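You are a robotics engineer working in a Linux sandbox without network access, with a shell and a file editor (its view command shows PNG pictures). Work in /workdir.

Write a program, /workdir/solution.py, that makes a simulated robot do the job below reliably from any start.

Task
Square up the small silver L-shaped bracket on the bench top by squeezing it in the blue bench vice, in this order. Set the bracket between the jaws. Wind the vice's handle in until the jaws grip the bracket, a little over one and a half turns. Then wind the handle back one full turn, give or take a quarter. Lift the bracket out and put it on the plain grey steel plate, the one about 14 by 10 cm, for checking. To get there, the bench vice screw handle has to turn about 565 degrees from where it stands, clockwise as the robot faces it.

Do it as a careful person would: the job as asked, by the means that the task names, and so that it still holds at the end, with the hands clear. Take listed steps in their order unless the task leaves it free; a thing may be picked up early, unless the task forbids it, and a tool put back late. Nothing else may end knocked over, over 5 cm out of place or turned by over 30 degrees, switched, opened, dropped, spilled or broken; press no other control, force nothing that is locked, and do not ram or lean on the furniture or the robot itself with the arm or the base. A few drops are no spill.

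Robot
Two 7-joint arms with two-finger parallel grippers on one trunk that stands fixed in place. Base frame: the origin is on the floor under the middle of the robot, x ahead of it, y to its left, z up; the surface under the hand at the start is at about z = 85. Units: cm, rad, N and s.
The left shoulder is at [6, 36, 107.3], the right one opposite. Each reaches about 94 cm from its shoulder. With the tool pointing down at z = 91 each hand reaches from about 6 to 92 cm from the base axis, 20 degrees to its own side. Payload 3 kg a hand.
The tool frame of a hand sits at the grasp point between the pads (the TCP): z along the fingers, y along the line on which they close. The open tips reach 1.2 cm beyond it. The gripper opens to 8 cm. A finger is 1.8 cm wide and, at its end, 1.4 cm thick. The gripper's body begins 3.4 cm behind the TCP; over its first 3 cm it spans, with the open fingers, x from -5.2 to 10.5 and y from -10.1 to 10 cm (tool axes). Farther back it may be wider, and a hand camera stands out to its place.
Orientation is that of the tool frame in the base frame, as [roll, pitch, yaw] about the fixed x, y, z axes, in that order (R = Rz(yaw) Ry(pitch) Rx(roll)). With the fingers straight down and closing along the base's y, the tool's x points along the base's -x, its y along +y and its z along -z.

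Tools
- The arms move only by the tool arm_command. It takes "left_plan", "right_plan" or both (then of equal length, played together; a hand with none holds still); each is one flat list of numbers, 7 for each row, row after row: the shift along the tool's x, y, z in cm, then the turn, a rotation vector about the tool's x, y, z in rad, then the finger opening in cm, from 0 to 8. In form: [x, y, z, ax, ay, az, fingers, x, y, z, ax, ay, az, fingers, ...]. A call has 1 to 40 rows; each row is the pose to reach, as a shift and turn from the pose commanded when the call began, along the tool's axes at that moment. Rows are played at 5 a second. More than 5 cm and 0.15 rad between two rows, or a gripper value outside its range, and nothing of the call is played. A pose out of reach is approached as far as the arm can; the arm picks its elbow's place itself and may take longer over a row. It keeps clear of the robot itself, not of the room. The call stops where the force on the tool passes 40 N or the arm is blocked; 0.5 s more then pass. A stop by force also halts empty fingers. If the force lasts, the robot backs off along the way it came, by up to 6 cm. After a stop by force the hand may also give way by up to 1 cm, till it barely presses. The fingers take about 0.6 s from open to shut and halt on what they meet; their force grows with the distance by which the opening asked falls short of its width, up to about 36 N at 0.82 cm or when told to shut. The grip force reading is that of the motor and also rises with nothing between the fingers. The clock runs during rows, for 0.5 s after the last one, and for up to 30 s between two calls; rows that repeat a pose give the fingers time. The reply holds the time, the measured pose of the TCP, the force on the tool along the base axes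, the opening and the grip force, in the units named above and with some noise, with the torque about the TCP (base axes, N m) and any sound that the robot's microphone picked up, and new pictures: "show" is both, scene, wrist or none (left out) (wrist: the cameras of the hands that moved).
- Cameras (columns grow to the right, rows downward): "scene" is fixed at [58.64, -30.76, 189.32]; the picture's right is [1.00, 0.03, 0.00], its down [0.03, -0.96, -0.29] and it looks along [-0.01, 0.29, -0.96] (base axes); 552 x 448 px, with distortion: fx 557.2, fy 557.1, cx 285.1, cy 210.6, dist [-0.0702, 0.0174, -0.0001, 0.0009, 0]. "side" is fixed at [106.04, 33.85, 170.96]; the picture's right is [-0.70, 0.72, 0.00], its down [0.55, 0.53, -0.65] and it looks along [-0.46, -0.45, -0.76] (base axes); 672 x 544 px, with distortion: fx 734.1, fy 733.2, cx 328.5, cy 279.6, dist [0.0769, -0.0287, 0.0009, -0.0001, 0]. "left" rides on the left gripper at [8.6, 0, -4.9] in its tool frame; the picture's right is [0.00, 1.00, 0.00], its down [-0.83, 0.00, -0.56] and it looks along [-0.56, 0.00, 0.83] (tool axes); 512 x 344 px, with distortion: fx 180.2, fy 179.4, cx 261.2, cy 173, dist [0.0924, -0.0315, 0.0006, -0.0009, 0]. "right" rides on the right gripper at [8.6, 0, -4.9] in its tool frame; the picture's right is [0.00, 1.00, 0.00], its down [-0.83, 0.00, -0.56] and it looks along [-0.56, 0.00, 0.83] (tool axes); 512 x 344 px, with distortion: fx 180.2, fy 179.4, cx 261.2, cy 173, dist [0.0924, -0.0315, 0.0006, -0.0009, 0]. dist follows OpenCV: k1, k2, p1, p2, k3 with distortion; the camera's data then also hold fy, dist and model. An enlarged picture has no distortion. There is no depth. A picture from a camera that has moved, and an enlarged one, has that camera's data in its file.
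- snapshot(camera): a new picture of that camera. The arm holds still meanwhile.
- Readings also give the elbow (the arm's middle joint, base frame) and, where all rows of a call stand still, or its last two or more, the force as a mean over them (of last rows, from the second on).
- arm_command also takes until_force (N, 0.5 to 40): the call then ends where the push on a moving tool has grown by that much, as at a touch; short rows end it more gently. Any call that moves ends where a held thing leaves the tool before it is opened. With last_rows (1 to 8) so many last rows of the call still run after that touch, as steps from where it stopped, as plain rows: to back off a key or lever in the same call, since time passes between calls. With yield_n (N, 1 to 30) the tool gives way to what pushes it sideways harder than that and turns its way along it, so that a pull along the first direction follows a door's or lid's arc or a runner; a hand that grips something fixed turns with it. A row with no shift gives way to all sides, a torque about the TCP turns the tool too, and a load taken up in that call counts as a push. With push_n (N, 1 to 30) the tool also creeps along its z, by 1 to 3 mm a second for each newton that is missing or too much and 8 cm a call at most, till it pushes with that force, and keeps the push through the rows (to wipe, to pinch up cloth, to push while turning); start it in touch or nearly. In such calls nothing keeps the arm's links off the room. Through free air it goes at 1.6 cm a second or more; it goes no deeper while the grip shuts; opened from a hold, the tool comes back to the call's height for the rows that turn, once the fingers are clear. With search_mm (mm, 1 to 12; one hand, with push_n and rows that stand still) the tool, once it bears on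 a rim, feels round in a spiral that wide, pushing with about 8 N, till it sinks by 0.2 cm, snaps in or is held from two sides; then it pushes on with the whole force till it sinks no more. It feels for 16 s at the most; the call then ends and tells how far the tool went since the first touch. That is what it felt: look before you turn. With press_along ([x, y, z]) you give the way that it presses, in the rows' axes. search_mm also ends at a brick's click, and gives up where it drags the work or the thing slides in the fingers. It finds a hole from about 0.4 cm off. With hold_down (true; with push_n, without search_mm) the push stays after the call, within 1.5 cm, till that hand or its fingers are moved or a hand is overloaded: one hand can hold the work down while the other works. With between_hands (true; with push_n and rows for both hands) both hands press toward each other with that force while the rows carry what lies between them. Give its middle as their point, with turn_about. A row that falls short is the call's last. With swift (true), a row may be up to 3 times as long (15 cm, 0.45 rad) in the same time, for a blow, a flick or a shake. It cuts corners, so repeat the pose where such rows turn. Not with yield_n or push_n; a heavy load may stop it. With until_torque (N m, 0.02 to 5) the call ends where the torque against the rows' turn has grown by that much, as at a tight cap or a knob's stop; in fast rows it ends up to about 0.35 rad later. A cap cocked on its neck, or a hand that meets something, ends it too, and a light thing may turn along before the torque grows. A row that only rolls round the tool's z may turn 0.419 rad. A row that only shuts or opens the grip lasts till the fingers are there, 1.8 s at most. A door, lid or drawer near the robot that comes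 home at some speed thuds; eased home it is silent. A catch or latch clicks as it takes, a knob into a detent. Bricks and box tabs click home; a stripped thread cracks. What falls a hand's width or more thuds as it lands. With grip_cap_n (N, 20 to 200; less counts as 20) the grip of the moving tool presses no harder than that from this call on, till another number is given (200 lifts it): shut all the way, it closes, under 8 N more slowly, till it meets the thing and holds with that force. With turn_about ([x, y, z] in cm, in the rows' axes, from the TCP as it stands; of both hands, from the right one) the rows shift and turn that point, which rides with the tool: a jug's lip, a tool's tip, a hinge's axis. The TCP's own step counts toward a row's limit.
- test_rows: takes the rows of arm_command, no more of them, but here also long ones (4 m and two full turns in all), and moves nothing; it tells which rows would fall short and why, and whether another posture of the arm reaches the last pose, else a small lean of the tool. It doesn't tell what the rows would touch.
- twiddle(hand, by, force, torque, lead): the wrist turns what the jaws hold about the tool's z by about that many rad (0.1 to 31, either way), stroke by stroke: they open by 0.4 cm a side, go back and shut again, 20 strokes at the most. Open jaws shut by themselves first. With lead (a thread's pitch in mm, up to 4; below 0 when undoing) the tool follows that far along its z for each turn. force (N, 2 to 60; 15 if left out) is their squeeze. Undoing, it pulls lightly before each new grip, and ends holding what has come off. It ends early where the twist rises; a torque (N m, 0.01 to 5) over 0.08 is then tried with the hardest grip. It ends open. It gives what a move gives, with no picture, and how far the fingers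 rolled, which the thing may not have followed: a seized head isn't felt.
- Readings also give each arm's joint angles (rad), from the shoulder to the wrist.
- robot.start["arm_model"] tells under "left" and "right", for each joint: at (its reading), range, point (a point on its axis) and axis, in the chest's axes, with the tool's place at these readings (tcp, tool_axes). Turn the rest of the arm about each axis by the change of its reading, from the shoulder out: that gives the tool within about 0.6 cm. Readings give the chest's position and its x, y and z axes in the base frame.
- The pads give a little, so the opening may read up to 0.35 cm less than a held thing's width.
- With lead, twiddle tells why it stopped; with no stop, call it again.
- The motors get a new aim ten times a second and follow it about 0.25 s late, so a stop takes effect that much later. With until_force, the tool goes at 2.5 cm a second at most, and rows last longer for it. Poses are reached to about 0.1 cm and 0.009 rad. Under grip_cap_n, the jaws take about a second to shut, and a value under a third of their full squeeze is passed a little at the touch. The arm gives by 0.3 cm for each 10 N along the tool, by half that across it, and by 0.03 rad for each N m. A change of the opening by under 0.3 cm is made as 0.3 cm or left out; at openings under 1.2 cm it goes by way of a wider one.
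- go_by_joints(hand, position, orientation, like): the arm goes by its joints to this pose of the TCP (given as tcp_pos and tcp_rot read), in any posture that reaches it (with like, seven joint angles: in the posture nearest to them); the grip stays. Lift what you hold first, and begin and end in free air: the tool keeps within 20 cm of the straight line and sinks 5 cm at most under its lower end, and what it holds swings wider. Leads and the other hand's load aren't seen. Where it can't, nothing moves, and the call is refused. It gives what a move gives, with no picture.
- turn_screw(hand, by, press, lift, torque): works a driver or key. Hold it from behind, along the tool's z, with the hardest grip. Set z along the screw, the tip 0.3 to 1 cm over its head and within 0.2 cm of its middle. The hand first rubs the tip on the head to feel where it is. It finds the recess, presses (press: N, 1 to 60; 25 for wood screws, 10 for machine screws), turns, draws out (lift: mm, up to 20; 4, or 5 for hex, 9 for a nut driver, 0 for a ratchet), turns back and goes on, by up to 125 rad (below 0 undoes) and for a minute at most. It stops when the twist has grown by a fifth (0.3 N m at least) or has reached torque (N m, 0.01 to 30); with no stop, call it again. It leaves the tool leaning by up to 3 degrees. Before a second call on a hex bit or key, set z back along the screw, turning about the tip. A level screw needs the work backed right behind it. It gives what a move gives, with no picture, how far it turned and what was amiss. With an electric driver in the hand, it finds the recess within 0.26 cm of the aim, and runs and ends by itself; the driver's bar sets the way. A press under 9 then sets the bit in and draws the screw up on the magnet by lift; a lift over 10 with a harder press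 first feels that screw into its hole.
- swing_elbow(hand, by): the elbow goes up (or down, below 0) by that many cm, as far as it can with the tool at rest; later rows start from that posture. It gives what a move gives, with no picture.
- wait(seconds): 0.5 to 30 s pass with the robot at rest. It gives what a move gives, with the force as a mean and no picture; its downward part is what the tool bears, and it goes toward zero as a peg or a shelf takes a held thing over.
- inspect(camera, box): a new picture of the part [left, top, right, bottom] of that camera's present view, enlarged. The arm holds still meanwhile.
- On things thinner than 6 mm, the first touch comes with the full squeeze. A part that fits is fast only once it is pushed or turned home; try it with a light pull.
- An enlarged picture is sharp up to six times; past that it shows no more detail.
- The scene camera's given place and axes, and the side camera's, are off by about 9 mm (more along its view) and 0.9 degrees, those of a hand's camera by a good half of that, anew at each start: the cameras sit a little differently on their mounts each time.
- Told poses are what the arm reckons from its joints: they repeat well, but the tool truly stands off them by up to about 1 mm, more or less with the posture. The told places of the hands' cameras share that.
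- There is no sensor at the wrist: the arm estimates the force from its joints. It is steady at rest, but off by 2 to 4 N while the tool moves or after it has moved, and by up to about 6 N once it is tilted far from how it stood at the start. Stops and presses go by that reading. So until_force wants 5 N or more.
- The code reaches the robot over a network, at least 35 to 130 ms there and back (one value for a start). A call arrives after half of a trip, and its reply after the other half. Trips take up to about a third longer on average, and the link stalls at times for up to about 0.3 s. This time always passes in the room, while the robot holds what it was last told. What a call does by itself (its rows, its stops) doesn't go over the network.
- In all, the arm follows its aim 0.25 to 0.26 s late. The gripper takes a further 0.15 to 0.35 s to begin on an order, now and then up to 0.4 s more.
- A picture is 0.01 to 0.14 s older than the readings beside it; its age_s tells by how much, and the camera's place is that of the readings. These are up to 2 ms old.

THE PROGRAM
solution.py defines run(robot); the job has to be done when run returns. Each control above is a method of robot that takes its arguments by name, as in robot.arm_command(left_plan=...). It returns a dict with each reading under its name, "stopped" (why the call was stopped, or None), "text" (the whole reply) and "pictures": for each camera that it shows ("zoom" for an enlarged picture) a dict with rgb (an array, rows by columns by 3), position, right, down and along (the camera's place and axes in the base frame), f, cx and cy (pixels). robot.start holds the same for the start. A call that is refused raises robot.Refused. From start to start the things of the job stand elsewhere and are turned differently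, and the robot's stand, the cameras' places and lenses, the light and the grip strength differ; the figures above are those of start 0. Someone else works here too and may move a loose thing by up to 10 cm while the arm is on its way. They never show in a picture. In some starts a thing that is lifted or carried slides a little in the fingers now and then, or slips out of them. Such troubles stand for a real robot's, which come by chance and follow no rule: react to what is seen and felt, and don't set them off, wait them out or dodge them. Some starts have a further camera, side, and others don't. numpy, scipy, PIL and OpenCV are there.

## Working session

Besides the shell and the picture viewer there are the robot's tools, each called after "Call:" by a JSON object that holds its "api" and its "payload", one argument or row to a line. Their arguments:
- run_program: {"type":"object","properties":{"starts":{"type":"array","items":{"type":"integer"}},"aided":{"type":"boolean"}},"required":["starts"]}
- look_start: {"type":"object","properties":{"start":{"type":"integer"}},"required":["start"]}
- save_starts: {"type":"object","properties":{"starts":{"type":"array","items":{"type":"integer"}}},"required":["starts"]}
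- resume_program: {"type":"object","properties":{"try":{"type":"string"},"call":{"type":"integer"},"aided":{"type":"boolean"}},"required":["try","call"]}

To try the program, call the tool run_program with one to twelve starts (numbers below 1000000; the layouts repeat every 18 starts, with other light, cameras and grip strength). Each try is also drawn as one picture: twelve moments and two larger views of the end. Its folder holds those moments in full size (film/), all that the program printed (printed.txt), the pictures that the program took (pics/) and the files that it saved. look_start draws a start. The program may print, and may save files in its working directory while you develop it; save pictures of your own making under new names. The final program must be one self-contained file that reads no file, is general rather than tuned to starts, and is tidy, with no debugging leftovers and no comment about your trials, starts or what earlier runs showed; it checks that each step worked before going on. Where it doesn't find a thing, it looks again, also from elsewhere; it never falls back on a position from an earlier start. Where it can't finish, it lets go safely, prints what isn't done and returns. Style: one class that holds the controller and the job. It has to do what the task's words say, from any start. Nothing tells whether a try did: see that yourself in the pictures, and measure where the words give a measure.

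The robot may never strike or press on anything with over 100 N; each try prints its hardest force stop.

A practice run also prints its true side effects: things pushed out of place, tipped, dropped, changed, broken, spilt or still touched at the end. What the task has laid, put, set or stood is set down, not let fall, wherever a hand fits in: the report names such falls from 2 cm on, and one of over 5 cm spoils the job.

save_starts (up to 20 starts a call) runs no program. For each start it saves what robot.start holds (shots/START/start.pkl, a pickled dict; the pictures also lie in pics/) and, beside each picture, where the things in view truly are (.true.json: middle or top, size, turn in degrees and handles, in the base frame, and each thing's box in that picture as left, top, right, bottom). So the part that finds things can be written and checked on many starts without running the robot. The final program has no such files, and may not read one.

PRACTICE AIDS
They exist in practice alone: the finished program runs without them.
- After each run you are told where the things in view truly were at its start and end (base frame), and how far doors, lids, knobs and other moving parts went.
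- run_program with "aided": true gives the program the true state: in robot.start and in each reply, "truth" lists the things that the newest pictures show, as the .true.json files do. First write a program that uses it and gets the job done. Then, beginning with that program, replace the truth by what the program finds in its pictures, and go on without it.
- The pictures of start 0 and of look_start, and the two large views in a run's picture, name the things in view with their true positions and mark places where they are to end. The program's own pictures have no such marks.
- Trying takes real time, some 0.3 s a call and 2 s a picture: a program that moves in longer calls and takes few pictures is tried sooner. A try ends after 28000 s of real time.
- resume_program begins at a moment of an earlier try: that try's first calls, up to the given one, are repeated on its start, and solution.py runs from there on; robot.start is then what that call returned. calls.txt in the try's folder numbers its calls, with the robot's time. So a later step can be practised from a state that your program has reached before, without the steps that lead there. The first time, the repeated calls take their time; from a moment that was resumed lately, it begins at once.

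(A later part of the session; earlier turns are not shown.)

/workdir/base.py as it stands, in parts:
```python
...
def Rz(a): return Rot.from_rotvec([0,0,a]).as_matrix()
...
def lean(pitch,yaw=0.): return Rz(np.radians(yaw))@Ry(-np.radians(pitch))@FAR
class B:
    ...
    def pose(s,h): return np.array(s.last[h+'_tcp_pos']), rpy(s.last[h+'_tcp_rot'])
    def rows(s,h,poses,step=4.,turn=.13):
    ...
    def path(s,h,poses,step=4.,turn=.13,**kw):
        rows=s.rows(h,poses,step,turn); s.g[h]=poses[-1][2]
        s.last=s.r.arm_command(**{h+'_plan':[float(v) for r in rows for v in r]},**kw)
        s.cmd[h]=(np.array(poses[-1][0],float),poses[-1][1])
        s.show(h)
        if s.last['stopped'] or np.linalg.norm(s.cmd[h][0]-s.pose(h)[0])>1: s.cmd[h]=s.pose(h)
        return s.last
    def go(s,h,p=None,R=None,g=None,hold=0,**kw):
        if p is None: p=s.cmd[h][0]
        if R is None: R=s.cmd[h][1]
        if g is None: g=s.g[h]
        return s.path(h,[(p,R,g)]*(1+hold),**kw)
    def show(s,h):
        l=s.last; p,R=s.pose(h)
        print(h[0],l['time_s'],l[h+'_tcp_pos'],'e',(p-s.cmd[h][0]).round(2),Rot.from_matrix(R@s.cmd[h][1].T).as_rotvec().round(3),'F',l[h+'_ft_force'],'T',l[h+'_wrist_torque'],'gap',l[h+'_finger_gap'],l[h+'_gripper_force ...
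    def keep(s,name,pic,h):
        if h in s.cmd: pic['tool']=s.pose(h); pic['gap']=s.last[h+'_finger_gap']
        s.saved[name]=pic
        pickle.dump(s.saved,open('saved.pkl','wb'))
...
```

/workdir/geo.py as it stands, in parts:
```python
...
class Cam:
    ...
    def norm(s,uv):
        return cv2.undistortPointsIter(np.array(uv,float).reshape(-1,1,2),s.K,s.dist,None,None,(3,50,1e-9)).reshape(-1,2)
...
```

View /workdir/v/a.png

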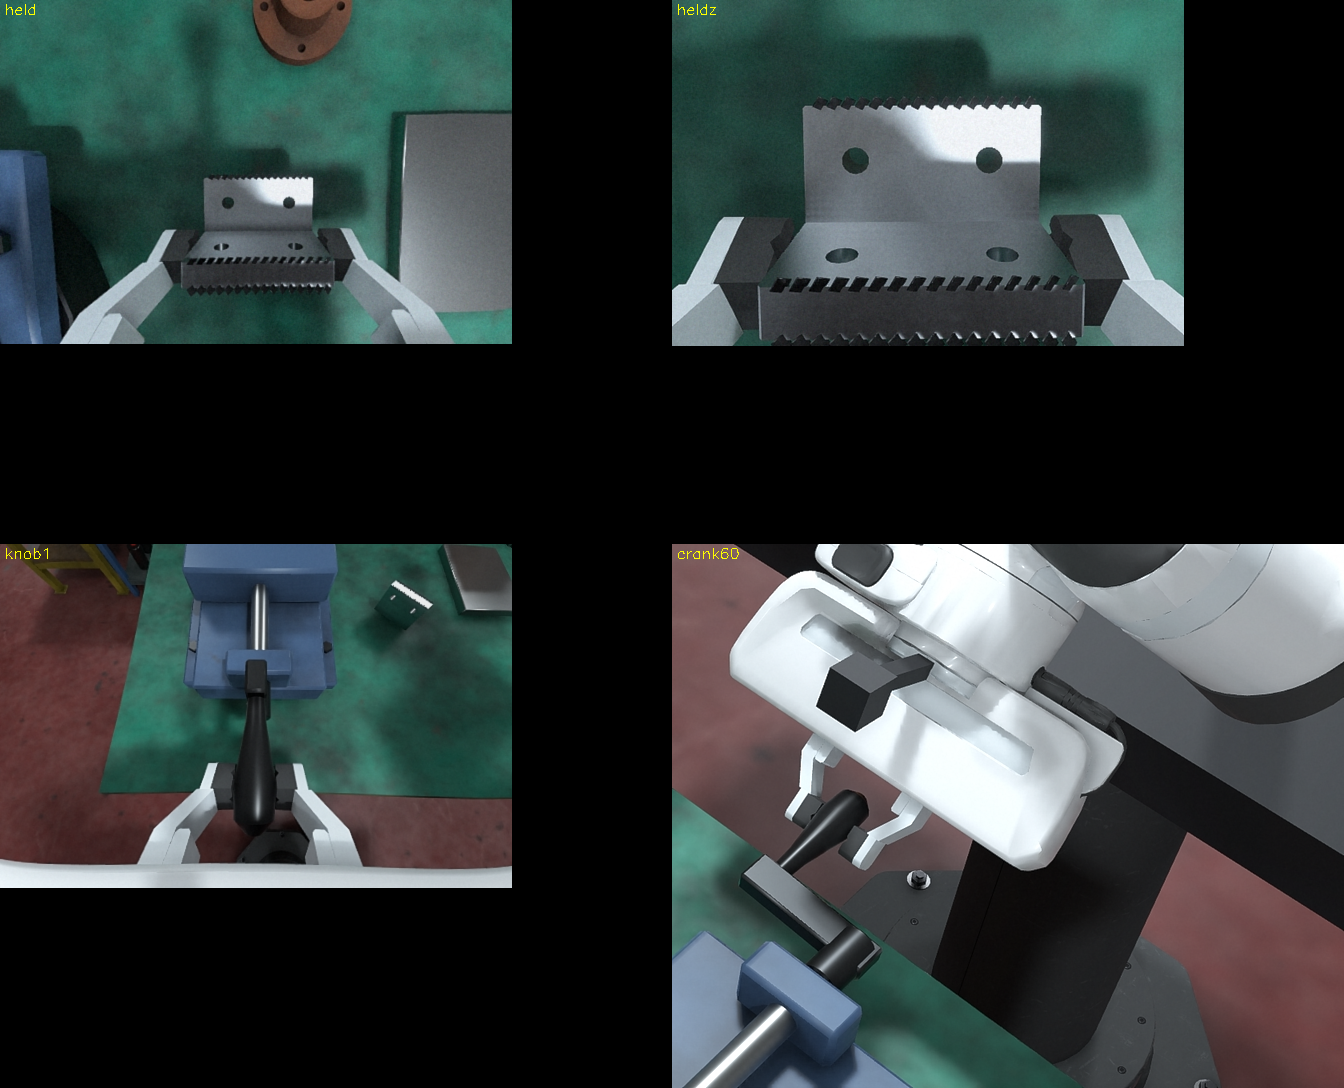

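Call:
{"api": "run_program", "payload": {
  "starts": [0,2,5],
  "aided": true
}}

```text
start 0: the program ran to its end; ended at 42 s after 33 calls; force stops 1, the hardest at 127 N; side effects: none; picture: runs/005_start0/film.png
truly, at the start (base frame, cm): rough bracket middle [85.0, -11.0, 87.0], turned 90.0 degrees; bench vice top [79.7, 10.0, 95.3], turned -90.0 degrees; bench vice screw handle middle [56.9, 10.0, 97.3], turned to -0.0 degrees (shut 0.0, open 360.0); bright steel plate middle [84.0, -26.0, 85.6], turned -180.0 degrees; bench vice jaw middle [74.4, 10.0, 94.7], slid to -0.0 (shut 1.1, open -5.0); sanding block middle [65.0, -40.0, 86.5], turned 90.0 degrees
truly, at the end (base frame, cm): rough bracket middle [79.7, 9.9, 97.3], turned 90.0 degrees; bench vice top [79.7, 10.0, 95.3], turned -90.0 degrees; bench vice screw handle middle [56.9, 9.8, 97.3], turned to 4.7 degrees (shut 0.0, open 360.0); bright steel plate middle [84.0, -26.0, 85.6], turned -180.0 degrees; bench vice jaw middle [74.4, 10.0, 94.7], slid to 0.01 (shut 1.1, open -5.0); sanding block middle [65.0, -40.0, 86.5], turned 90.0 degrees; rusty shaft middle [80.0, -43.0, 86.1], turned 90.0 degrees; rusty flange middle [98.0, -14.0, 86.2], turned 90.0 degrees; oily gear middle [97.0, -37.5, 86.2], turned 99.0 degrees; oily gear middle [97.0, -45.0, 86.2], turned 90.0 degrees
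truly, parts that move: bench vice screw handle turns from 0 (shut) to 360 (open) degrees: -0 at the start, -0 to 4.7 on the way, 4.7 at the end; bench vice jaw slides from 11 (shut) to -50 (open) mm: -0 at the start, -0 to 0.1 on the way, 0.1 at the end; ultrasonic bath timer dial turns from 0 (shut) to 60 (open) degrees: 0 at the start, 0 to 0 on the way, 0 at the end; ultrasonic bath start button slides from 0 (shut) to 4 (open) mm: -0 at the start, -0 to -0 on the way, -0 at the end; ultrasonic bath lid turns from 0 (shut) to 105 (open) degrees: -0 at the start, -0 to -0 on the way, -0 at the end
gap 6.0 36.2  []
   T {'name': 'rough bracket', 'centre': [78.5, -10.9, 100.7], 'yaw': 90.0, 'tilt': 0}
r 27.1 [78.15, 9.81, 100.95] e [-0.05 -0.04 -0.05] [-0.001  0.003 -0.001] F [-1.6, 1.5, -1.0] T [-0.39, -0.07, -0.16] gap 6.0 35.9  []
   T {'name': 'rough bracket', 'centre': [79.7, 9.8, 100.1], 'yaw': 90.0, 'tilt': 0}
r 30.4 [78.17, 9.85, 98.11] e [-0.03  0.    0.61] [-0.001  0.003  0.001] F [-0.8, 1.9, 0.6] T [-0.41, 0.01, -0.06] gap 6.0 36.8 stopped in row 12 (right hand): the force on the tool changed by as much as was asked; the commanded pose now lies on the row's line, as far along as the tool got []
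   T {'name': 'rough bracket', 'centre': [79.7, 9.9, 97.3], 'yaw': 90.0, 'tilt': 0}
   T {'name': 'bench vice screw handle', 'centre': [56.9, 10.0, 97.3], 'now': -0.0}
   T {'name': 'bench vice jaw', 'centre': [74.4, 10.0, 94.7], 'now': -0.0}
r 31.6 [78.18, 9.85, 98.11] e [0.01 0.   0.  ] [0. 0. 0.] F [-0.6, 1.7, 0.5] T [-0.4, 0.05, -0.04] gap 6.0 35.7  []
r 33.2 [78.18, 9.85, 98.11] e [0.01 0.   0.  ] [0. 0. 0.] F [-0.8, 1.5, 0.5] T [-0.38, 0.04, -0.07] gap 7.99 0.1  []
   T {'name': 'rough bracket', 'centre': [79.7, 9.9, 97.3], 'yaw': 90.0, 'tilt': 0}
   T {'name': 'bench vice screw handle', 'centre': [56.9, 10.0, 97.3], 'now': -0.0}
   T {'name': 'bench vice jaw', 'centre': [74.4, 10.0, 94.7], 'now': -0.0}
r 34.3 [75.92, 9.83, 102.99] e [-0.08 -0.02 -0.01] [0. 0. 0.] F [0.7, 0.7, -0.1] T [-0.29, 0.16, -0.08] gap 7.99 0.0  []
r 36.8 [67.92, -21.96, 104.89] e [-0.08  0.04 -0.11] [ 0.003 -0.003  0.003] F [0.1, 0.4, -0.6] T [-0.2, 0.13, 0.0] gap 7.99 0.1  []
l 38.8 [47.24, 11.45, 103.15] e [-0.05 -0.    0.03] [-0.     0.001  0.002] F [1.8, -2.0, -0.8] T [0.11, 0.31, 0.18] gap 4.01 0.1  []
l 39.7 [47.78, 11.34, 102.58] e [-4.42  1.34  2.58] [0.002 0.002 0.001] F [0.2, -1.7, -1.6] T [0.12, 0.03, 0.23] gap 4.01 0.0  []
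l 40.8 [47.77, 11.35, 102.6] e [-0.01  0.01  0.02] [-0.001  0.008 -0.   ] F [-0.2, -1.9, -3.1] T [0.06, -0.27, 0.19] gap 0.0 28.1  []
   T {'name': 'bench vice screw handle', 'centre': [56.9, 10.0, 97.3], 'now': -0.0}
l 41.9 [49.6, 10.34, 101.49] e [-2.6   4.55  3.45] [-0.816  0.003 -0.006] F [0.8, -0.3, -0.9] T [-0.28, 0.11, -0.14] gap 0.89 0.1 stopped in row 3 (left hand): the force on the tool passed its limit at 127 N (the readings are from after the stop); the commanded pose is now the measured one []
   T {'name': 'bench vice screw handle', 'centre': [56.9, 9.8, 97.3], 'now': 4.7}
[-0.918, -0.49, 1.506, 2.808, -0.03, -0.564, -2.086]

start 2: the program ran to its end; ended at 42 s after 33 calls; force stops 1, the hardest at 109 N; side effects: none; picture: runs/005_start2/film.png
truly, at the start (base frame, cm): rough bracket middle [85.0, -11.0, 87.0], turned 90.0 degrees; bench vice top [79.7, 10.0, 95.3], turned -90.0 degrees; bench vice screw handle middle [56.9, 10.0, 97.3], turned to -0.0 degrees (shut 0.0, open 360.0); bright steel plate middle [84.0, -26.0, 85.6], turned 180.0 degrees; bench vice jaw middle [74.4, 10.0, 94.7], slid to -0.0 (shut 1.1, open -5.0); sanding block middle [65.0, -40.0, 86.5], turned 90.0 degrees
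truly, at the end (base frame, cm): rough bracket middle [79.7, 9.9, 97.3], turned 90.0 degrees; bench vice top [79.7, 10.0, 95.3], turned -90.0 degrees; bench vice screw handle middle [56.9, 9.8, 97.3], turned to 3.7 degrees (shut 0.0, open 360.0); bright steel plate middle [84.0, -26.0, 85.6], turned 180.0 degrees; bench vice jaw middle [74.4, 10.0, 94.7], slid to 0.0 (shut 1.1, open -5.0); sanding block middle [65.0, -40.0, 86.5], turned 90.0 degrees; rusty shaft middle [80.0, -43.0, 86.1], turned 90.0 degrees; rusty flange middle [98.0, -14.0, 86.2], turned 90.0 degrees; oily gear middle [97.0, -37.5, 86.2], turned 99.0 degrees; oily gear middle [97.0, -45.0, 86.2], turned 90.0 degrees
truly, parts that move: bench vice screw handle turns from 0 (shut) to 360 (open) degrees: -0 at the start, -0 to 3.7 on the way, 3.7 at the end; bench vice jaw slides from 11 (shut) to -50 (open) mm: -0 at the start, -0 to -0 on the way, 0 at the end; ultrasonic bath timer dial turns from 0 (shut) to 60 (open) degrees: 0 at the start, 0 to 0 on the way, 0 at the end; ultrasonic bath start button slides from 0 (shut) to 4 (open) mm: -0 at the start, -0 to -0 on the way, -0 at the end; ultrasonic bath lid turns from 0 (shut) to 105 (open) degrees: -0 at the start, -0 to -0 on the way, -0 at the end
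 -0.2, -1.1] T [0.21, 0.25, 0.21] gap 6.0 40.8  []
   T {'name': 'rough bracket', 'centre': [78.5, -11.0, 100.7], 'yaw': 90.0, 'tilt': 0}
r 27.0 [78.09, 9.85, 100.96] e [-0.11  0.   -0.04] [-0.     0.001 -0.   ] F [-1.3, 0.2, -1.7] T [0.03, 0.09, 0.24] gap 6.0 40.6  []
   T {'name': 'rough bracket', 'centre': [79.6, 9.9, 100.2], 'yaw': 90.0, 'tilt': 0}
r 30.4 [78.2, 9.86, 98.14] e [0.   0.01 0.64] [-0.     0.001 -0.   ] F [-1.4, 0.9, -1.1] T [0.0, -0.09, 0.11] gap 6.0 40.9 stopped in row 12 (right hand): the force on the tool changed by as much as was asked; the commanded pose now lies on the row's line, as far along as the tool got []
   T {'name': 'rough bracket', 'centre': [79.7, 9.9, 97.3], 'yaw': 90.0, 'tilt': 0}
   T {'name': 'bench vice screw handle', 'centre': [56.9, 10.0, 97.3], 'now': -0.0}
   T {'name': 'bench vice jaw', 'centre': [74.4, 10.0, 94.7], 'now': -0.0}
r 31.8 [78.2, 9.86, 98.14] e [0. 0. 0.] [0. 0. 0.] F [-1.9, 0.6, -1.2] T [0.02, -0.07, 0.09] gap 6.0 41.1  []
r 33.3 [78.2, 9.86, 98.14] e [0. 0. 0.] [0. 0. 0.] F [-1.9, 0.9, -1.0] T [0.0, -0.1, 0.08] gap 7.99 0.1  []
   T {'name': 'rough bracket', 'centre': [79.7, 9.9, 97.3], 'yaw': 90.0, 'tilt': 0}
   T {'name': 'bench vice screw handle', 'centre': [56.9, 10.0, 97.3], 'now': -0.0}
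   T {'name': 'bench vice jaw', 'centre': [74.4, 10.0, 94.7], 'now': -0.0}
r 34.5 [75.97, 9.87, 103.04] e [-0.03  0.02  0.04] [0. 0. 0.] F [-1.0, 0.6, 0.8] T [-0.1, -0.04, 0.15] gap 7.99 0.0  []
r 37.1 [67.92, -21.95, 104.95] e [-0.08  0.05 -0.05] [ 0.002 -0.002  0.003] F [0.4, 2.2, -0.1] T [-0.16, 0.26, 0.07] gap 7.99 0.0  []
l 39.0 [47.33, 11.47, 103.12] e [0.04 0.02 0.  ] [ 0.002 -0.     0.001] F [-1.5, 2.5, 0.1] T [0.03, 0.1, -0.32] gap 4.01 0.1  []
l 39.9 [47.92, 11.3, 102.7] e [-4.28  1.3   2.7 ] [ 0.005  0.002 -0.001] F [-1.3, 1.8, 0.2] T [-0.04, 0.07, -0.29] gap 4.01 0.0  []
l 41.3 [47.91, 11.29, 102.7] e [-0.01 -0.01  0.  ] [0. 0. 0.] F [-1.4, 1.7, 0.2] T [-0.03, 0.07, -0.29] gap 0.0 31.6  []
   T {'name': 'bench vice screw handle', 'centre': [56.9, 10.0, 97.3], 'now': -0.0}
l 42.4 [49.71, 10.38, 101.64] e [-2.49  4.59  3.6 ] [-0.822  0.003  0.005] F [-0.6, 2.0, -0.3] T [0.15, -0.19, -0.37] gap 1.01 0.0 stopped in row 3 (left hand): the force on the tool passed its limit at 109 N (the readings are from after the stop); the commanded pose is now the measured one []
   T {'name': 'bench vice screw handle', 'centre': [56.9, 9.8, 97.3], 'now': 3.7}
[-0.909, -0.503, 1.492, 2.805, -0.045, -0.553, -2.056]

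start 5: the program ran to its end; ended at 143 s after 144 calls; force stops 0; side effects: none; picture: runs/005_start5/film.png
truly, at the start (base frame, cm): rough bracket middle [80.0, -16.0, 87.0], turned 90.0 degrees; bench vice top [74.7, 5.0, 95.3], turned -90.0 degrees; bench vice screw handle middle [51.9, 5.0, 97.3], turned to -0.0 degrees (shut 0.0, open 360.0); bright steel plate middle [79.0, -31.0, 85.6], turned -180.0 degrees; bench vice jaw middle [69.4, 5.0, 94.7], slid to -0.0 (shut 1.1, open -5.0); sanding block middle [60.0, -45.0, 86.5], turned 90.0 degrees; rusty shaft middle [75.0, -48.0, 86.1], turned 90.0 degrees; rusty flange middle [93.0, -19.0, 86.2], turned 90.0 degrees; oily gear middle [92.0, -42.5, 86.2], turned 99.0 degrees
truly, at the end (base frame, cm): rough bracket middle [75.0, 4.8, 97.3], turned 90.0 degrees; bench vice top [74.7, 5.0, 95.3], turned -90.0 degrees; bench vice screw handle middle [51.9, 6.8, 92.3], turned to 578.9 degrees (shut 0.0, open 360.0); bright steel plate middle [79.0, -31.0, 85.6], turned -180.0 degrees; bench vice jaw middle [70.0, 5.0, 94.7], slid to 0.64 (shut 1.1, open -5.0); sanding block middle [60.0, -45.0, 86.5], turned 90.0 degrees; rusty flange middle [93.0, -19.0, 86.2], turned 90.0 degrees; rusty shaft middle [75.0, -48.0, 86.1], turned 90.0 degrees; oily gear middle [92.0, -42.5, 86.2], turned 99.0 degrees; ultrasonic bath timer dial middle [106.2, -16.0, 90.5], turned to 0.0 degrees (shut 0.0, open 60.0); oily gear middle [92.0, -50.0, 86.2], turned 90.0 degrees; ultrasonic bath start button middle [106.6, -26.0, 90.0], slid to -0.0 (shut 0.0, open 0.4)
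truly, parts that move: bench vice screw handle turns from 0 (shut) to 360 (open) degrees: -0 at the start, -0 to 579 on the way, 578.9 at the end; bench vice jaw slides from 11 (shut) to -50 (open) mm: -0 at the start, -0 to 6.4 on the way, 6.4 at the end; ultrasonic bath start button slides from 0 (shut) to 4 (open) mm: -0 at the start, -0 to -0 on the way, -0 at the end; ultrasonic bath timer dial turns from 0 (shut) to 60 (open) degrees: 0 at the start, 0 to 0 on the way, 0 at the end; ultrasonic bath lid turns from 0 (shut) to 105 (open) degrees: -0 at the start, -0 to -0 on the way, -0 at the end
', 'centre': [51.9, 6.7, 92.2], 'now': 576.9}
   T {'name': 'bench vice jaw', 'centre': [70.0, 5.0, 94.7], 'now': 0.64}
l 137.5 [47.2, 8.35, 90.36] e [ 0.   -0.61 -0.32] [-0.016  0.004 -0.007] F [4.0, -16.9, -11.1] T [-0.64, 0.2, -0.43] gap 2.07 45.2  []
   T {'name': 'bench vice screw handle', 'centre': [51.9, 6.8, 92.3], 'now': 577.7}
   T {'name': 'bench vice jaw', 'centre': [70.0, 5.0, 94.7], 'now': 0.64}
l 138.7 [47.22, 8.36, 90.42] e [ 0.02 -0.73 -0.4 ] [-0.015  0.004 -0.006] F [1.9, -18.2, -14.4] T [-0.65, 0.18, -0.31] gap 2.07 45.0  []
   T {'name': 'bench vice screw handle', 'centre': [51.9, 6.8, 92.3], 'now': 578.3}
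   T {'name': 'bench vice jaw', 'centre': [70.0, 5.0, 94.7], 'now': 0.64}
l 139.9 [47.19, 8.39, 90.46] e [-0.01 -0.82 -0.5 ] [-0.021  0.004 -0.006] F [3.9, -22.5, -15.9] T [-0.63, 0.29, -0.45] gap 2.11 45.2  []
   T {'name': 'bench vice screw handle', 'centre': [51.9, 6.8, 92.3], 'now': 579.0}
   T {'name': 'bench vice jaw', 'centre': [70.0, 5.0, 94.7], 'now': 0.64}
   T {'name': 'rough bracket', 'centre': [75.0, 4.8, 97.3], 'yaw': 90.0, 'tilt': 0}
   T {'name': 'bench vice screw handle', 'centre': [51.9, 6.8, 92.3], 'now': 579.0}
   T {'name': 'bench vice jaw', 'centre': [70.0, 5.0, 94.7], 'now': 0.64}
time_s: 139.9
left_tcp_pos: [47.19, 8.39, 90.46]
left_tcp_rot: [-2.739, -0.916, -0.333]
left_ft_force: [3.9, -22.5, -15.9]
left_mean force: [3.58, -22.39, -15.91]
left_wrist_torque: [-0.63, 0.29, -0.45]
left_finger_gap: 2.11
left_gripper_force: 45.2
left_joint angles: [-1.033, -1.052, 1.709, 2.283, -2.344, -0.185, 0.197]
left_elbow: [-1.29, 7.7, 121.98]
right_tcp_pos: [68.09, -22.09, 104.94]
right_tcp_rot: [3.141, -0.524, -0.002]
right_ft_force: [0.3, 1.2, -0.1]
right_mean force: [0.39, 1.22, -0.2]
right_wrist_torque: [-0.04, 0.08, -0.16]
right_finger_gap: 7.99
right_gripper_force: 0.0
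right_joint angles: [0.225, 0.106, -0.009, 2.176, -0.311, 0.361, -2.66]
right_elbow: [17.3, -33.49, 137.92]
left joints allow a turn about the tool's z of: [4.363, -2.793]
chest position: [0.03, -0.06, 107.28]
chest axes: [[1.0, 0.0, -0.0003], [0.0, 1.0, 0.0006], [0.0003, -0.0006, 1.0]]
l 142.4 [47.19, 8.39, 90.45] e [-0.01 -0.82 -0.51] [-0.023  0.003 -0.006] F [0.4, 1.6, 0.6] T [-0.29, 0.29, -0.28] gap 4.01 0.0  []
   T {'name': 'rough bracket', 'centre': [75.0, 4.8, 97.3], 'yaw': 90.0, 'tilt': 0}
   T {'name': 'bench vice screw handle', 'centre': [51.9, 6.8, 92.3], 'now': 578.9}
   T {'name': 'bench vice jaw', 'centre': [70.0, 5.0, 94.7], 'now': 0.64}
```

```bash
cd /workdir; sed -n '/^l 3[6-9]/,/^time_s/p' runs/005_start5/printed.txt | sed -e "s/{'name': 'bench vice screw handle', 'centre'://; s/{'name': 'bench vice jaw'.*'now'/jaw/" | awk '{printf "%s%s", ($1=="l"?"\n":" | "), $0}' | cut -c1-230 | awk 'NR<22 || NR>45'
```

```text
l 37.6 [42.27, 6.4, 103.24] e [-0.02 -0.05  0.12] [ 0.    -0.001 -0.001] F [0.4, 0.7, 0.1] T [-0.18, 0.39, -0.14] gap 4.01 0.1  []
l 40.6 [47.21, 4.97, 100.0] e [ 0.01 -0.03  0.  ] [ 0.002 -0.    -0.003] F [-0.2, -0.4, -0.7] T [-0.07, 0.33, -0.08] gap 4.01 0.1  []
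l 41.7 [47.21, 4.97, 99.99] e [ 0.01 -0.03 -0.01] [ 0.002 -0.    -0.003] F [-0.1, -0.1, -0.7] T [-0.09, 0.34, -0.07] gap 2.11 44.9  [] |    T  [51.9, 5.0, 97.3], 'now': 0.2}
l 43.7 [47.2, 0.72, 98.03] e [ 0.   -0.07 -0.01] [-0.001  0.004 -0.001] F [-0.2, 1.0, -0.3] T [-0.26, 0.25, -0.07] gap 2.11 45.0  [] |    T  [51.9, 2.9, 96.3], 'now': 50.0} | [-0.773, -0.885, 1.627, 2.482, -0.361, 0.271, -1.988]
l 45.4 [47.16, 0.71, 98.05] e [-0.04 -0.08  0.01] [-0.001  0.004 -0.001] F [-0.6, 2.1, 0.3] T [-0.23, 0.24, -0.06] gap 4.01 0.0  []
l 47.3 [47.18, 0.73, 98.13] e [-0.02 -0.06  0.09] [-0.005 -0.     0.002] F [-0.4, -0.9, -2.0] T [-0.08, 0.13, 0.01] gap 4.01 0.0  [] | [-0.937, -0.798, 1.698, 2.674, -0.138, -0.503, -1.583]
l 48.4 [47.23, 0.8, 98.07] e [0.03 0.01 0.03] [-0.004 -0.     0.003] F [-0.6, 0.2, -2.4] T [-0.07, 0.09, 0.03] gap 2.14 45.0  [] |    T  [51.9, 2.8, 96.3], 'now': 50.2}
l 50.4 [47.22, -0.48, 93.6] e [ 0.02 -0.06  0.06] [ 0.002  0.002 -0.001] F [2.0, -1.6, 0.0] T [-0.22, 0.08, 0.03] gap 2.14 45.1  [] |    T  [51.9, 2.2, 94.0], 'now': 100.2} | [-0.862, -0.956, 1.759, 2.442, -0.326, 0.236, -1.925]
l 51.6 [47.22, -0.47, 93.6] e [ 0.02 -0.05  0.06] [ 0.002  0.002 -0.001] F [0.0, 0.1, 0.1] T [-0.31, 0.12, -0.06] gap 4.05 0.0  []
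l 53.6 [47.16, -0.39, 93.62] e [-0.04  0.03  0.08] [-0.001  0.004  0.003] F [-0.1, 0.0, -1.5] T [-0.2, 0.09, -0.04] gap 4.05 0.2  [] | [-1.037, -0.911, 1.852, 2.628, -0.086, -0.553, -1.506]
l 54.7 [47.19, -0.41, 93.62] e [-0.01  0.01  0.08] [0.001 0.004 0.003] F [0.0, 1.3, -0.8] T [-0.18, 0.12, -0.01] gap 2.11 44.9  [] |    T  [51.9, 2.2, 94.0], 'now': 99.8}
l 56.7 [47.22, 2.15, 89.82] e [ 0.02 -0.1   0.08] [ 0.003  0.001 -0.007] F [2.7, 0.6, 0.0] T [-0.15, 0.16, -0.42] gap 2.11 45.5  [] |    T  [51.9, 3.6, 92.1], 'now': 149.7} | [-0.904, -1.031, 1.82, 2.501, -0.318, 0.119, -1.866]
l 58.0 [47.15, 2.25, 89.81] e [-0.05 -0.    0.07] [ 0.004  0.001 -0.005] F [0.1, 0.5, -0.7] T [-0.12, 0.07, 0.0] gap 4.01 0.0  []
l 61.3 [47.17, 2.18, 89.77] e [-0.03 -0.07  0.03] [-0.003  0.001 -0.006] F [-0.4, -0.8, -1.6] T [-0.13, 0.18, -0.05] gap 4.01 0.2  [] | [-1.435, -0.325, 2.194, 2.407, -2.492, 0.433, 0.41]
l 62.5 [47.16, 2.18, 89.76] e [-0.04 -0.07  0.02] [-0.003  0.001 -0.006] F [-0.2, -0.6, -1.5] T [-0.2, 0.18, -0.11] gap 2.11 45.0  [] |    T  [51.9, 3.6, 92.1], 'now': 149.1}
l 64.5 [47.16, 6.79, 89.34] e [-0.04 -0.09  0.01] [ 0.002  0.006 -0.004] F [-2.2, 2.0, -1.1] T [-0.16, 0.32, -0.27] gap 2.11 44.8  [] |    T  [51.9, 6.0, 91.8], 'now': 199.6} | [-1.066, -0.635, 1.84, 2.478, -1.384, 0.342, -1.107]
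l 65.8 [47.15, 6.82, 89.43] e [-0.05 -0.06  0.1 ] [-0.005  0.001 -0.003] F [0.4, 2.5, -0.8] T [-0.15, 0.22, -0.22] gap 4.01 0.1  []
l 67.8 [47.13, 6.84, 89.35] e [-0.07 -0.04  0.02] [-0.004  0.003  0.003] F [1.0, -0.4, -2.1] T [-0.11, 0.17, -0.01] gap 4.01 0.1  [] | [-1.442, -0.251, 2.14, 2.508, -2.618, 0.489, 0.463]
l 69.0 [47.11, 6.83, 89.33] e [-0.09 -0.05 -0.  ] [-0.005  0.002  0.003] F [1.0, 0.8, -2.0] T [-0.26, 0.2, -0.16] gap 2.14 45.1  [] |    T  [51.9, 6.0, 91.8], 'now': 199.4}
l 71.0 [47.16, 10.07, 92.58] e [-0.04 -0.1  -0.04] [ 0.005  0.006 -0.   ] F [-2.5, 0.1, -8.0] T [-0.07, 0.42, -0.21] gap 2.14 44.6  [] |    T  [51.9, 7.7, 93.5], 'now': 249.0} | [-0.918, -0.611, 1.621, 2.564, -1.422, 0.297, -1.154
l 112.6 [47.18, 5.88, 89.1] e [-0.02 -0.08  0.02] [ 0.    -0.002  0.004] F [-1.0, 0.8, 0.3] T [-0.34, 0.1, -0.16] gap 4.05 0.1  []
l 114.7 [47.18, 5.91, 89.15] e [-0.02 -0.05  0.07] [-0.004 -0.002 -0.   ] F [-0.4, 1.4, -1.7] T [-0.22, 0.1, -0.16] gap 4.05 0.0  [] | [-1.272, -0.389, 2.009, 2.466, -2.662, 0.426, 0.634]
l 115.9 [47.17, 5.88, 89.15] e [-0.03 -0.08  0.07] [-0.003 -0.001  0.001] F [-0.2, 1.5, -1.8] T [-0.26, 0.09, -0.16] gap 2.11 45.5  [] |    T {'name': 'rough bracket', 'centre': [75.0, 4.8, 97.3], 'yaw': 90.0, 'tilt': 0} |    T  [
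l 117.1 [47.19, 6.08, 89.19] e [-0.01 -0.06  0.07] [-0.003  0.003 -0.002] F [2.0, 0.6, -1.2] T [-0.32, 0.12, -0.33] gap 2.11 45.3  [] |    T  [51.9, 5.5, 91.7], 'now': 550.7} |    T jaw: 0.61}
l 118.3 [47.18, 6.22, 89.22] e [-0.02 -0.11  0.06] [-0.005  0.004 -0.002] F [0.1, -1.1, 1.4] T [0.02, 0.18, -0.03] gap 2.11 44.2  [] |    T  [51.9, 5.6, 91.7], 'now': 552.5} |    T jaw: 0.61}
l 119.5 [47.19, 6.44, 89.28] e [-0.01 -0.08  0.07] [-0.004  0.003 -0.002] F [0.9, -1.2, 1.2] T [-0.34, 0.12, -0.08] gap 2.11 44.4  [] |    T  [51.9, 5.7, 91.8], 'now': 554.6} |    T jaw: 0.62}
l 120.7 [47.2, 6.61, 89.32] e [ 0.   -0.09  0.05] [-0.002  0.003 -0.001] F [1.2, -2.2, 0.9] T [-0.11, 0.13, 0.1] gap 2.07 45.1  [] |    T  [51.9, 5.8, 91.8], 'now': 556.7} |    T jaw: 0.62}
l 121.9 [47.19, 6.77, 89.39] e [-0.01 -0.11  0.06] [-0.004  0.     0.001] F [1.8, -2.0, -0.2] T [-0.23, 0.0, -0.11] gap 2.07 45.0  [] |    T  [51.9, 5.9, 91.8], 'now': 558.4} |    T jaw: 0.62}
l 123.1 [47.19, 6.95, 89.44] e [-0.01 -0.11  0.04] [-0.004 -0.    -0.   ] F [-0.1, -3.4, -0.3] T [0.01, 0.11, 0.28] gap 2.07 44.7  [] |    T  [51.9, 6.0, 91.8], 'now': 560.4} |    T jaw: 0.62}
l 124.3 [47.18, 7.13, 89.53] e [-0.02 -0.11  0.05] [-0.002  0.002 -0.003] F [1.2, -3.8, -0.6] T [-0.06, -0.11, 0.15] gap 2.07 45.4  [] |    T  [51.9, 6.1, 91.9], 'now': 562.5} |    T jaw: 0.63}
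l 125.5 [47.19, 7.27, 89.57] e [-0.01 -0.14  0.01] [-0.006  0.    -0.   ] F [0.5, -3.4, 2.5] T [-0.25, 0.01, -0.07] gap 2.07 44.7  [] |    T  [51.9, 6.2, 91.9], 'now': 564.2} |    T jaw: 0.63}
l 126.7 [47.2, 7.43, 89.68] e [ 0.   -0.15  0.04] [-0.004  0.001  0.   ] F [0.7, -4.6, 1.7] T [-0.02, 0.19, 0.16] gap 2.07 45.1  [] |    T  [51.9, 6.3, 92.0], 'now': 566.2} |    T jaw: 0.63}
l 127.9 [47.18, 7.58, 89.76] e [-0.02 -0.17  0.02] [-0.006  0.003 -0.001] F [0.3, -4.0, 0.3] T [-0.18, 0.26, -0.08] gap 2.07 44.8  [] |    T  [51.9, 6.3, 92.0], 'now': 567.7} |    T jaw: 0.63}
l 129.1 [47.2, 7.73, 89.84] e [ 0.   -0.18  0.  ] [-0.004  0.004  0.   ] F [1.4, -6.1, 1.1] T [-0.27, 0.23, -0.08] gap 2.07 45.1  [] |    T  [51.9, 6.4, 92.0], 'now': 569.7} |    T jaw: 0.63}
l 130.3 [47.18, 7.85, 89.92] e [-0.02 -0.23 -0.02] [-0.005  0.004  0.   ] F [2.2, -5.9, 1.9] T [-0.12, 0.39, 0.09] gap 2.07 44.9  [] |    T  [51.9, 6.5, 92.1], 'now': 571.3} |    T jaw: 0.63}
l 131.5 [47.18, 7.98, 90.0] e [-0.02 -0.25 -0.05] [-0.006  0.002  0.   ] F [2.2, -7.2, -1.1] T [-0.19, 0.32, 0.05] gap 2.07 45.0  [] |    T  [51.9, 6.6, 92.1], 'now': 572.8} |    T jaw: 0.64}
l 132.7 [47.17, 8.04, 90.06] e [-0.03 -0.35 -0.11] [-0.011  0.002 -0.   ] F [2.5, -8.6, -1.3] T [-0.34, 0.16, -0.1] gap 2.07 44.6  [] |    T  [51.9, 6.6, 92.1], 'now': 573.7} |    T jaw: 0.64}
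l 133.9 [47.2, 8.15, 90.15] e [ 0.   -0.39 -0.14] [-0.005  0.004 -0.003] F [1.5, -10.5, -2.8] T [-0.37, 0.22, -0.18] gap 2.07 44.8  [] |    T  [51.9, 6.6, 92.2], 'now': 575.1} |    T jaw: 0.64}
l 135.1 [47.18, 8.22, 90.23] e [-0.02 -0.46 -0.18] [-0.011  0.    -0.006] F [-1.3, -13.2, -6.3] T [-0.35, 0.18, 0.1] gap 2.07 45.4  [] |    T  [51.9, 6.7, 92.2], 'now': 576.0} |    T jaw: 0.64}
l 136.3 [47.2, 8.28, 90.27] e [ 0.   -0.54 -0.27] [-0.016  0.004 -0.005] F [3.8, -16.5, -9.2] T [-0.43, 0.15, -0.03] gap 2.07 45.5  [] |    T  [51.9, 6.7, 92.2], 'now': 576.9} |    T jaw: 0.64}
l 137.5 [47.2, 8.35, 90.36] e [ 0.   -0.61 -0.32] [-0.016  0.004 -0.007] F [4.0, -16.9, -11.1] T [-0.64, 0.2, -0.43] gap 2.07 45.2  [] |    T  [51.9, 6.8, 92.3], 'now': 577.7} |    T jaw: 0.64}
l 138.7 [47.22, 8.36, 90.42] e [ 0.02 -0.73 -0.4 ] [-0.015  0.004 -0.006] F [1.9, -18.2, -14.4] T [-0.65, 0.18, -0.31] gap 2.07 45.0  [] |    T  [51.9, 6.8, 92.3], 'now': 578.3} |    T jaw: 0.64}
l 139.9 [47.19, 8.39, 90.46] e [-0.01 -0.82 -0.5 ] [-0.021  0.004 -0.006] F [3.9, -22.5, -15.9] T [-0.63, 0.29, -0.45] gap 2.11 45.2  [] |    T  [51.9, 6.8, 92.3], 'now': 579.0} |    T jaw: 0.64} |    T {'name': 'rough bracket', '
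```

```bash
cd /workdir; python3 - <<'E'
s=open('base.py').read()
s=s.replace("        rows=s.rows(h,poses,step,turn); s.g[h]=poses[-1][2]","        s.cmd[h]=s.pose(h); rows=s.rows(h,poses,step,turn); s.g[h]=poses[-1][2]")
s=s.replace("        if s.last['stopped'] or np.linalg.norm(s.cmd[h][0]-s.pose(h)[0])>1: s.cmd[h]=s.pose(h)","        if not s.last['stopped'] and np.linalg.norm(s.cmd[h][0]-s.pose(h)[0])>1: print(s.last['text']); raise RuntimeError('short')\n        if s.last['stopped']: s.cmd[h]=s.pose(h)")
s=s.replace("l['stopped'] or '', [k for k in l if 'sound' in k or 'heard' in k])","np.round(l[h+'_joint angles'],1),l['stopped'] or '', [(k,l[k]) for k in l if 'sound' in k or 'heard' in k] or '')")
s+='''
    def tr(s):
        return {t['name']:t for t in s.rep['truth']}
'''
open('base.py','w').write(s)
E
cat base.py > solution.py; cat >> solution.py <<'E'
def run(robot):
    b=B(robot); T={t['name']:t for t in robot.start['truth']}
    o=np.array(T['bench vice']['top'])-[79.7,10,95.3]
    def snap(h,n):
        p=b.snap(h,n); p['truth']=b.rep['truth']; return b.tr()
    def zoom(h,box,n):
        p=b.zoom(h,box,n); p['truth']=b.rep['truth']; b.keep(n,p,h); return b.tr()
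    b.go('right',[55,-30,116])
    for h,s in (('left',1),('right',-1)):
        for k,(x,y,z,yaw,p) in enumerate([(62,22,112,110,0),(66,14,110,55,20),(70,14,110,0,0),(72,14,110,0,35),(68,22,112,-35,25)]):
            b.go(h,[x,s*y,z],lean(p,s*yaw),hold=2); snap(h,h[0]+'c%d'%k)
        if h=='left':
            b.go(h,o+[73,10,107],lean(30),hold=2); zoom(h,[128,60,384,232],'lv0')
            b.go(h,o+[73,10,107],lean(5),hold=2); zoom(h,[110,20,410,222],'lv1')
            b.go(h,[55,36,116],lean(10))
    if o[0]>1: return
    h='right'; R=lean(30)
    def br(t):
        t=t.get('rough bracket')
        if t: print('   T',t['centre'],t['yaw'],t['tilt'],'rel',(np.array(t['centre'])-b.pose(h)[0]).round(2))
        return t
    t=br(snap(h,'x'))
    for k in range(3):
        c=np.array(t['centre']); yaw=t['yaw']-90; R=lean(30,yaw); g=c+Rz(np.radians(yaw))@[-1.5,0,.8]
        b.go(h,g+[-3.5,0,9],R,hold=2); t=br(zoom(h,[150,90,370,238],'pre%d'%k))
        if np.linalg.norm(t['centre']-c)<.3: break
    b.go(h,g+[-1,0,4],step=2)
    b.go(h,g,step=1.5,until_force=10); t=br(zoom(h,[156,140,366,310],'at'))
    if np.linalg.norm(t['centre']-c)>.3: return
    b.go(h,g=0,hold=2); br(zoom(h,[156,140,366,310],'grip'))
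    R=lean(30)
    def carry(pts,name):
        for k,(p,st) in enumerate(pts):
            r=b.go(h,p,R,step=st); br(zoom(h,[130,90,390,310],name+str(k)))
            if r['stopped']: print(r['text']); br(snap(h,'lost')); return False
        return True
    if not carry(((g+[0,0,3],1.),(o+[78.2,-10,101],1.5),(o+[78.2,9.85,101],1.5)),'in'): return
    b.go(h,o+[78.2,9.85,97.5],step=.3,until_force=6); g=b.pose(h)[0]
    b.go(h,g=8,hold=2); br(zoom(h,[130,90,390,310],'seat'))
    b.go(h,o+[75,9.85,105],hold=2); br(zoom(h,[128,60,384,232],'seat2'))
    b.go(h,g+[0,0,3]);b.go(h,g,until_force=10); b.go(h,g=0,hold=2)
    if not carry(((g+[0,0,3],1.),(o+[78.2,-11,101],1.5),(o+[80,-26,95],1.5)),'out'): return
    pl=np.array(b.tr()['bright steel plate']['centre']); print(pl)
    b.go(h,pl+[-1.5,0,5],step=1.5); b.go(h,pl+[-1.5,0,2],step=.3,until_force=6); b.go(h,g=8,hold=2)
    b.go(h,pl+[-5,0,12],hold=2); br(zoom(h,[130,70,390,245],'end'))
E
```

```text
(no output)
```

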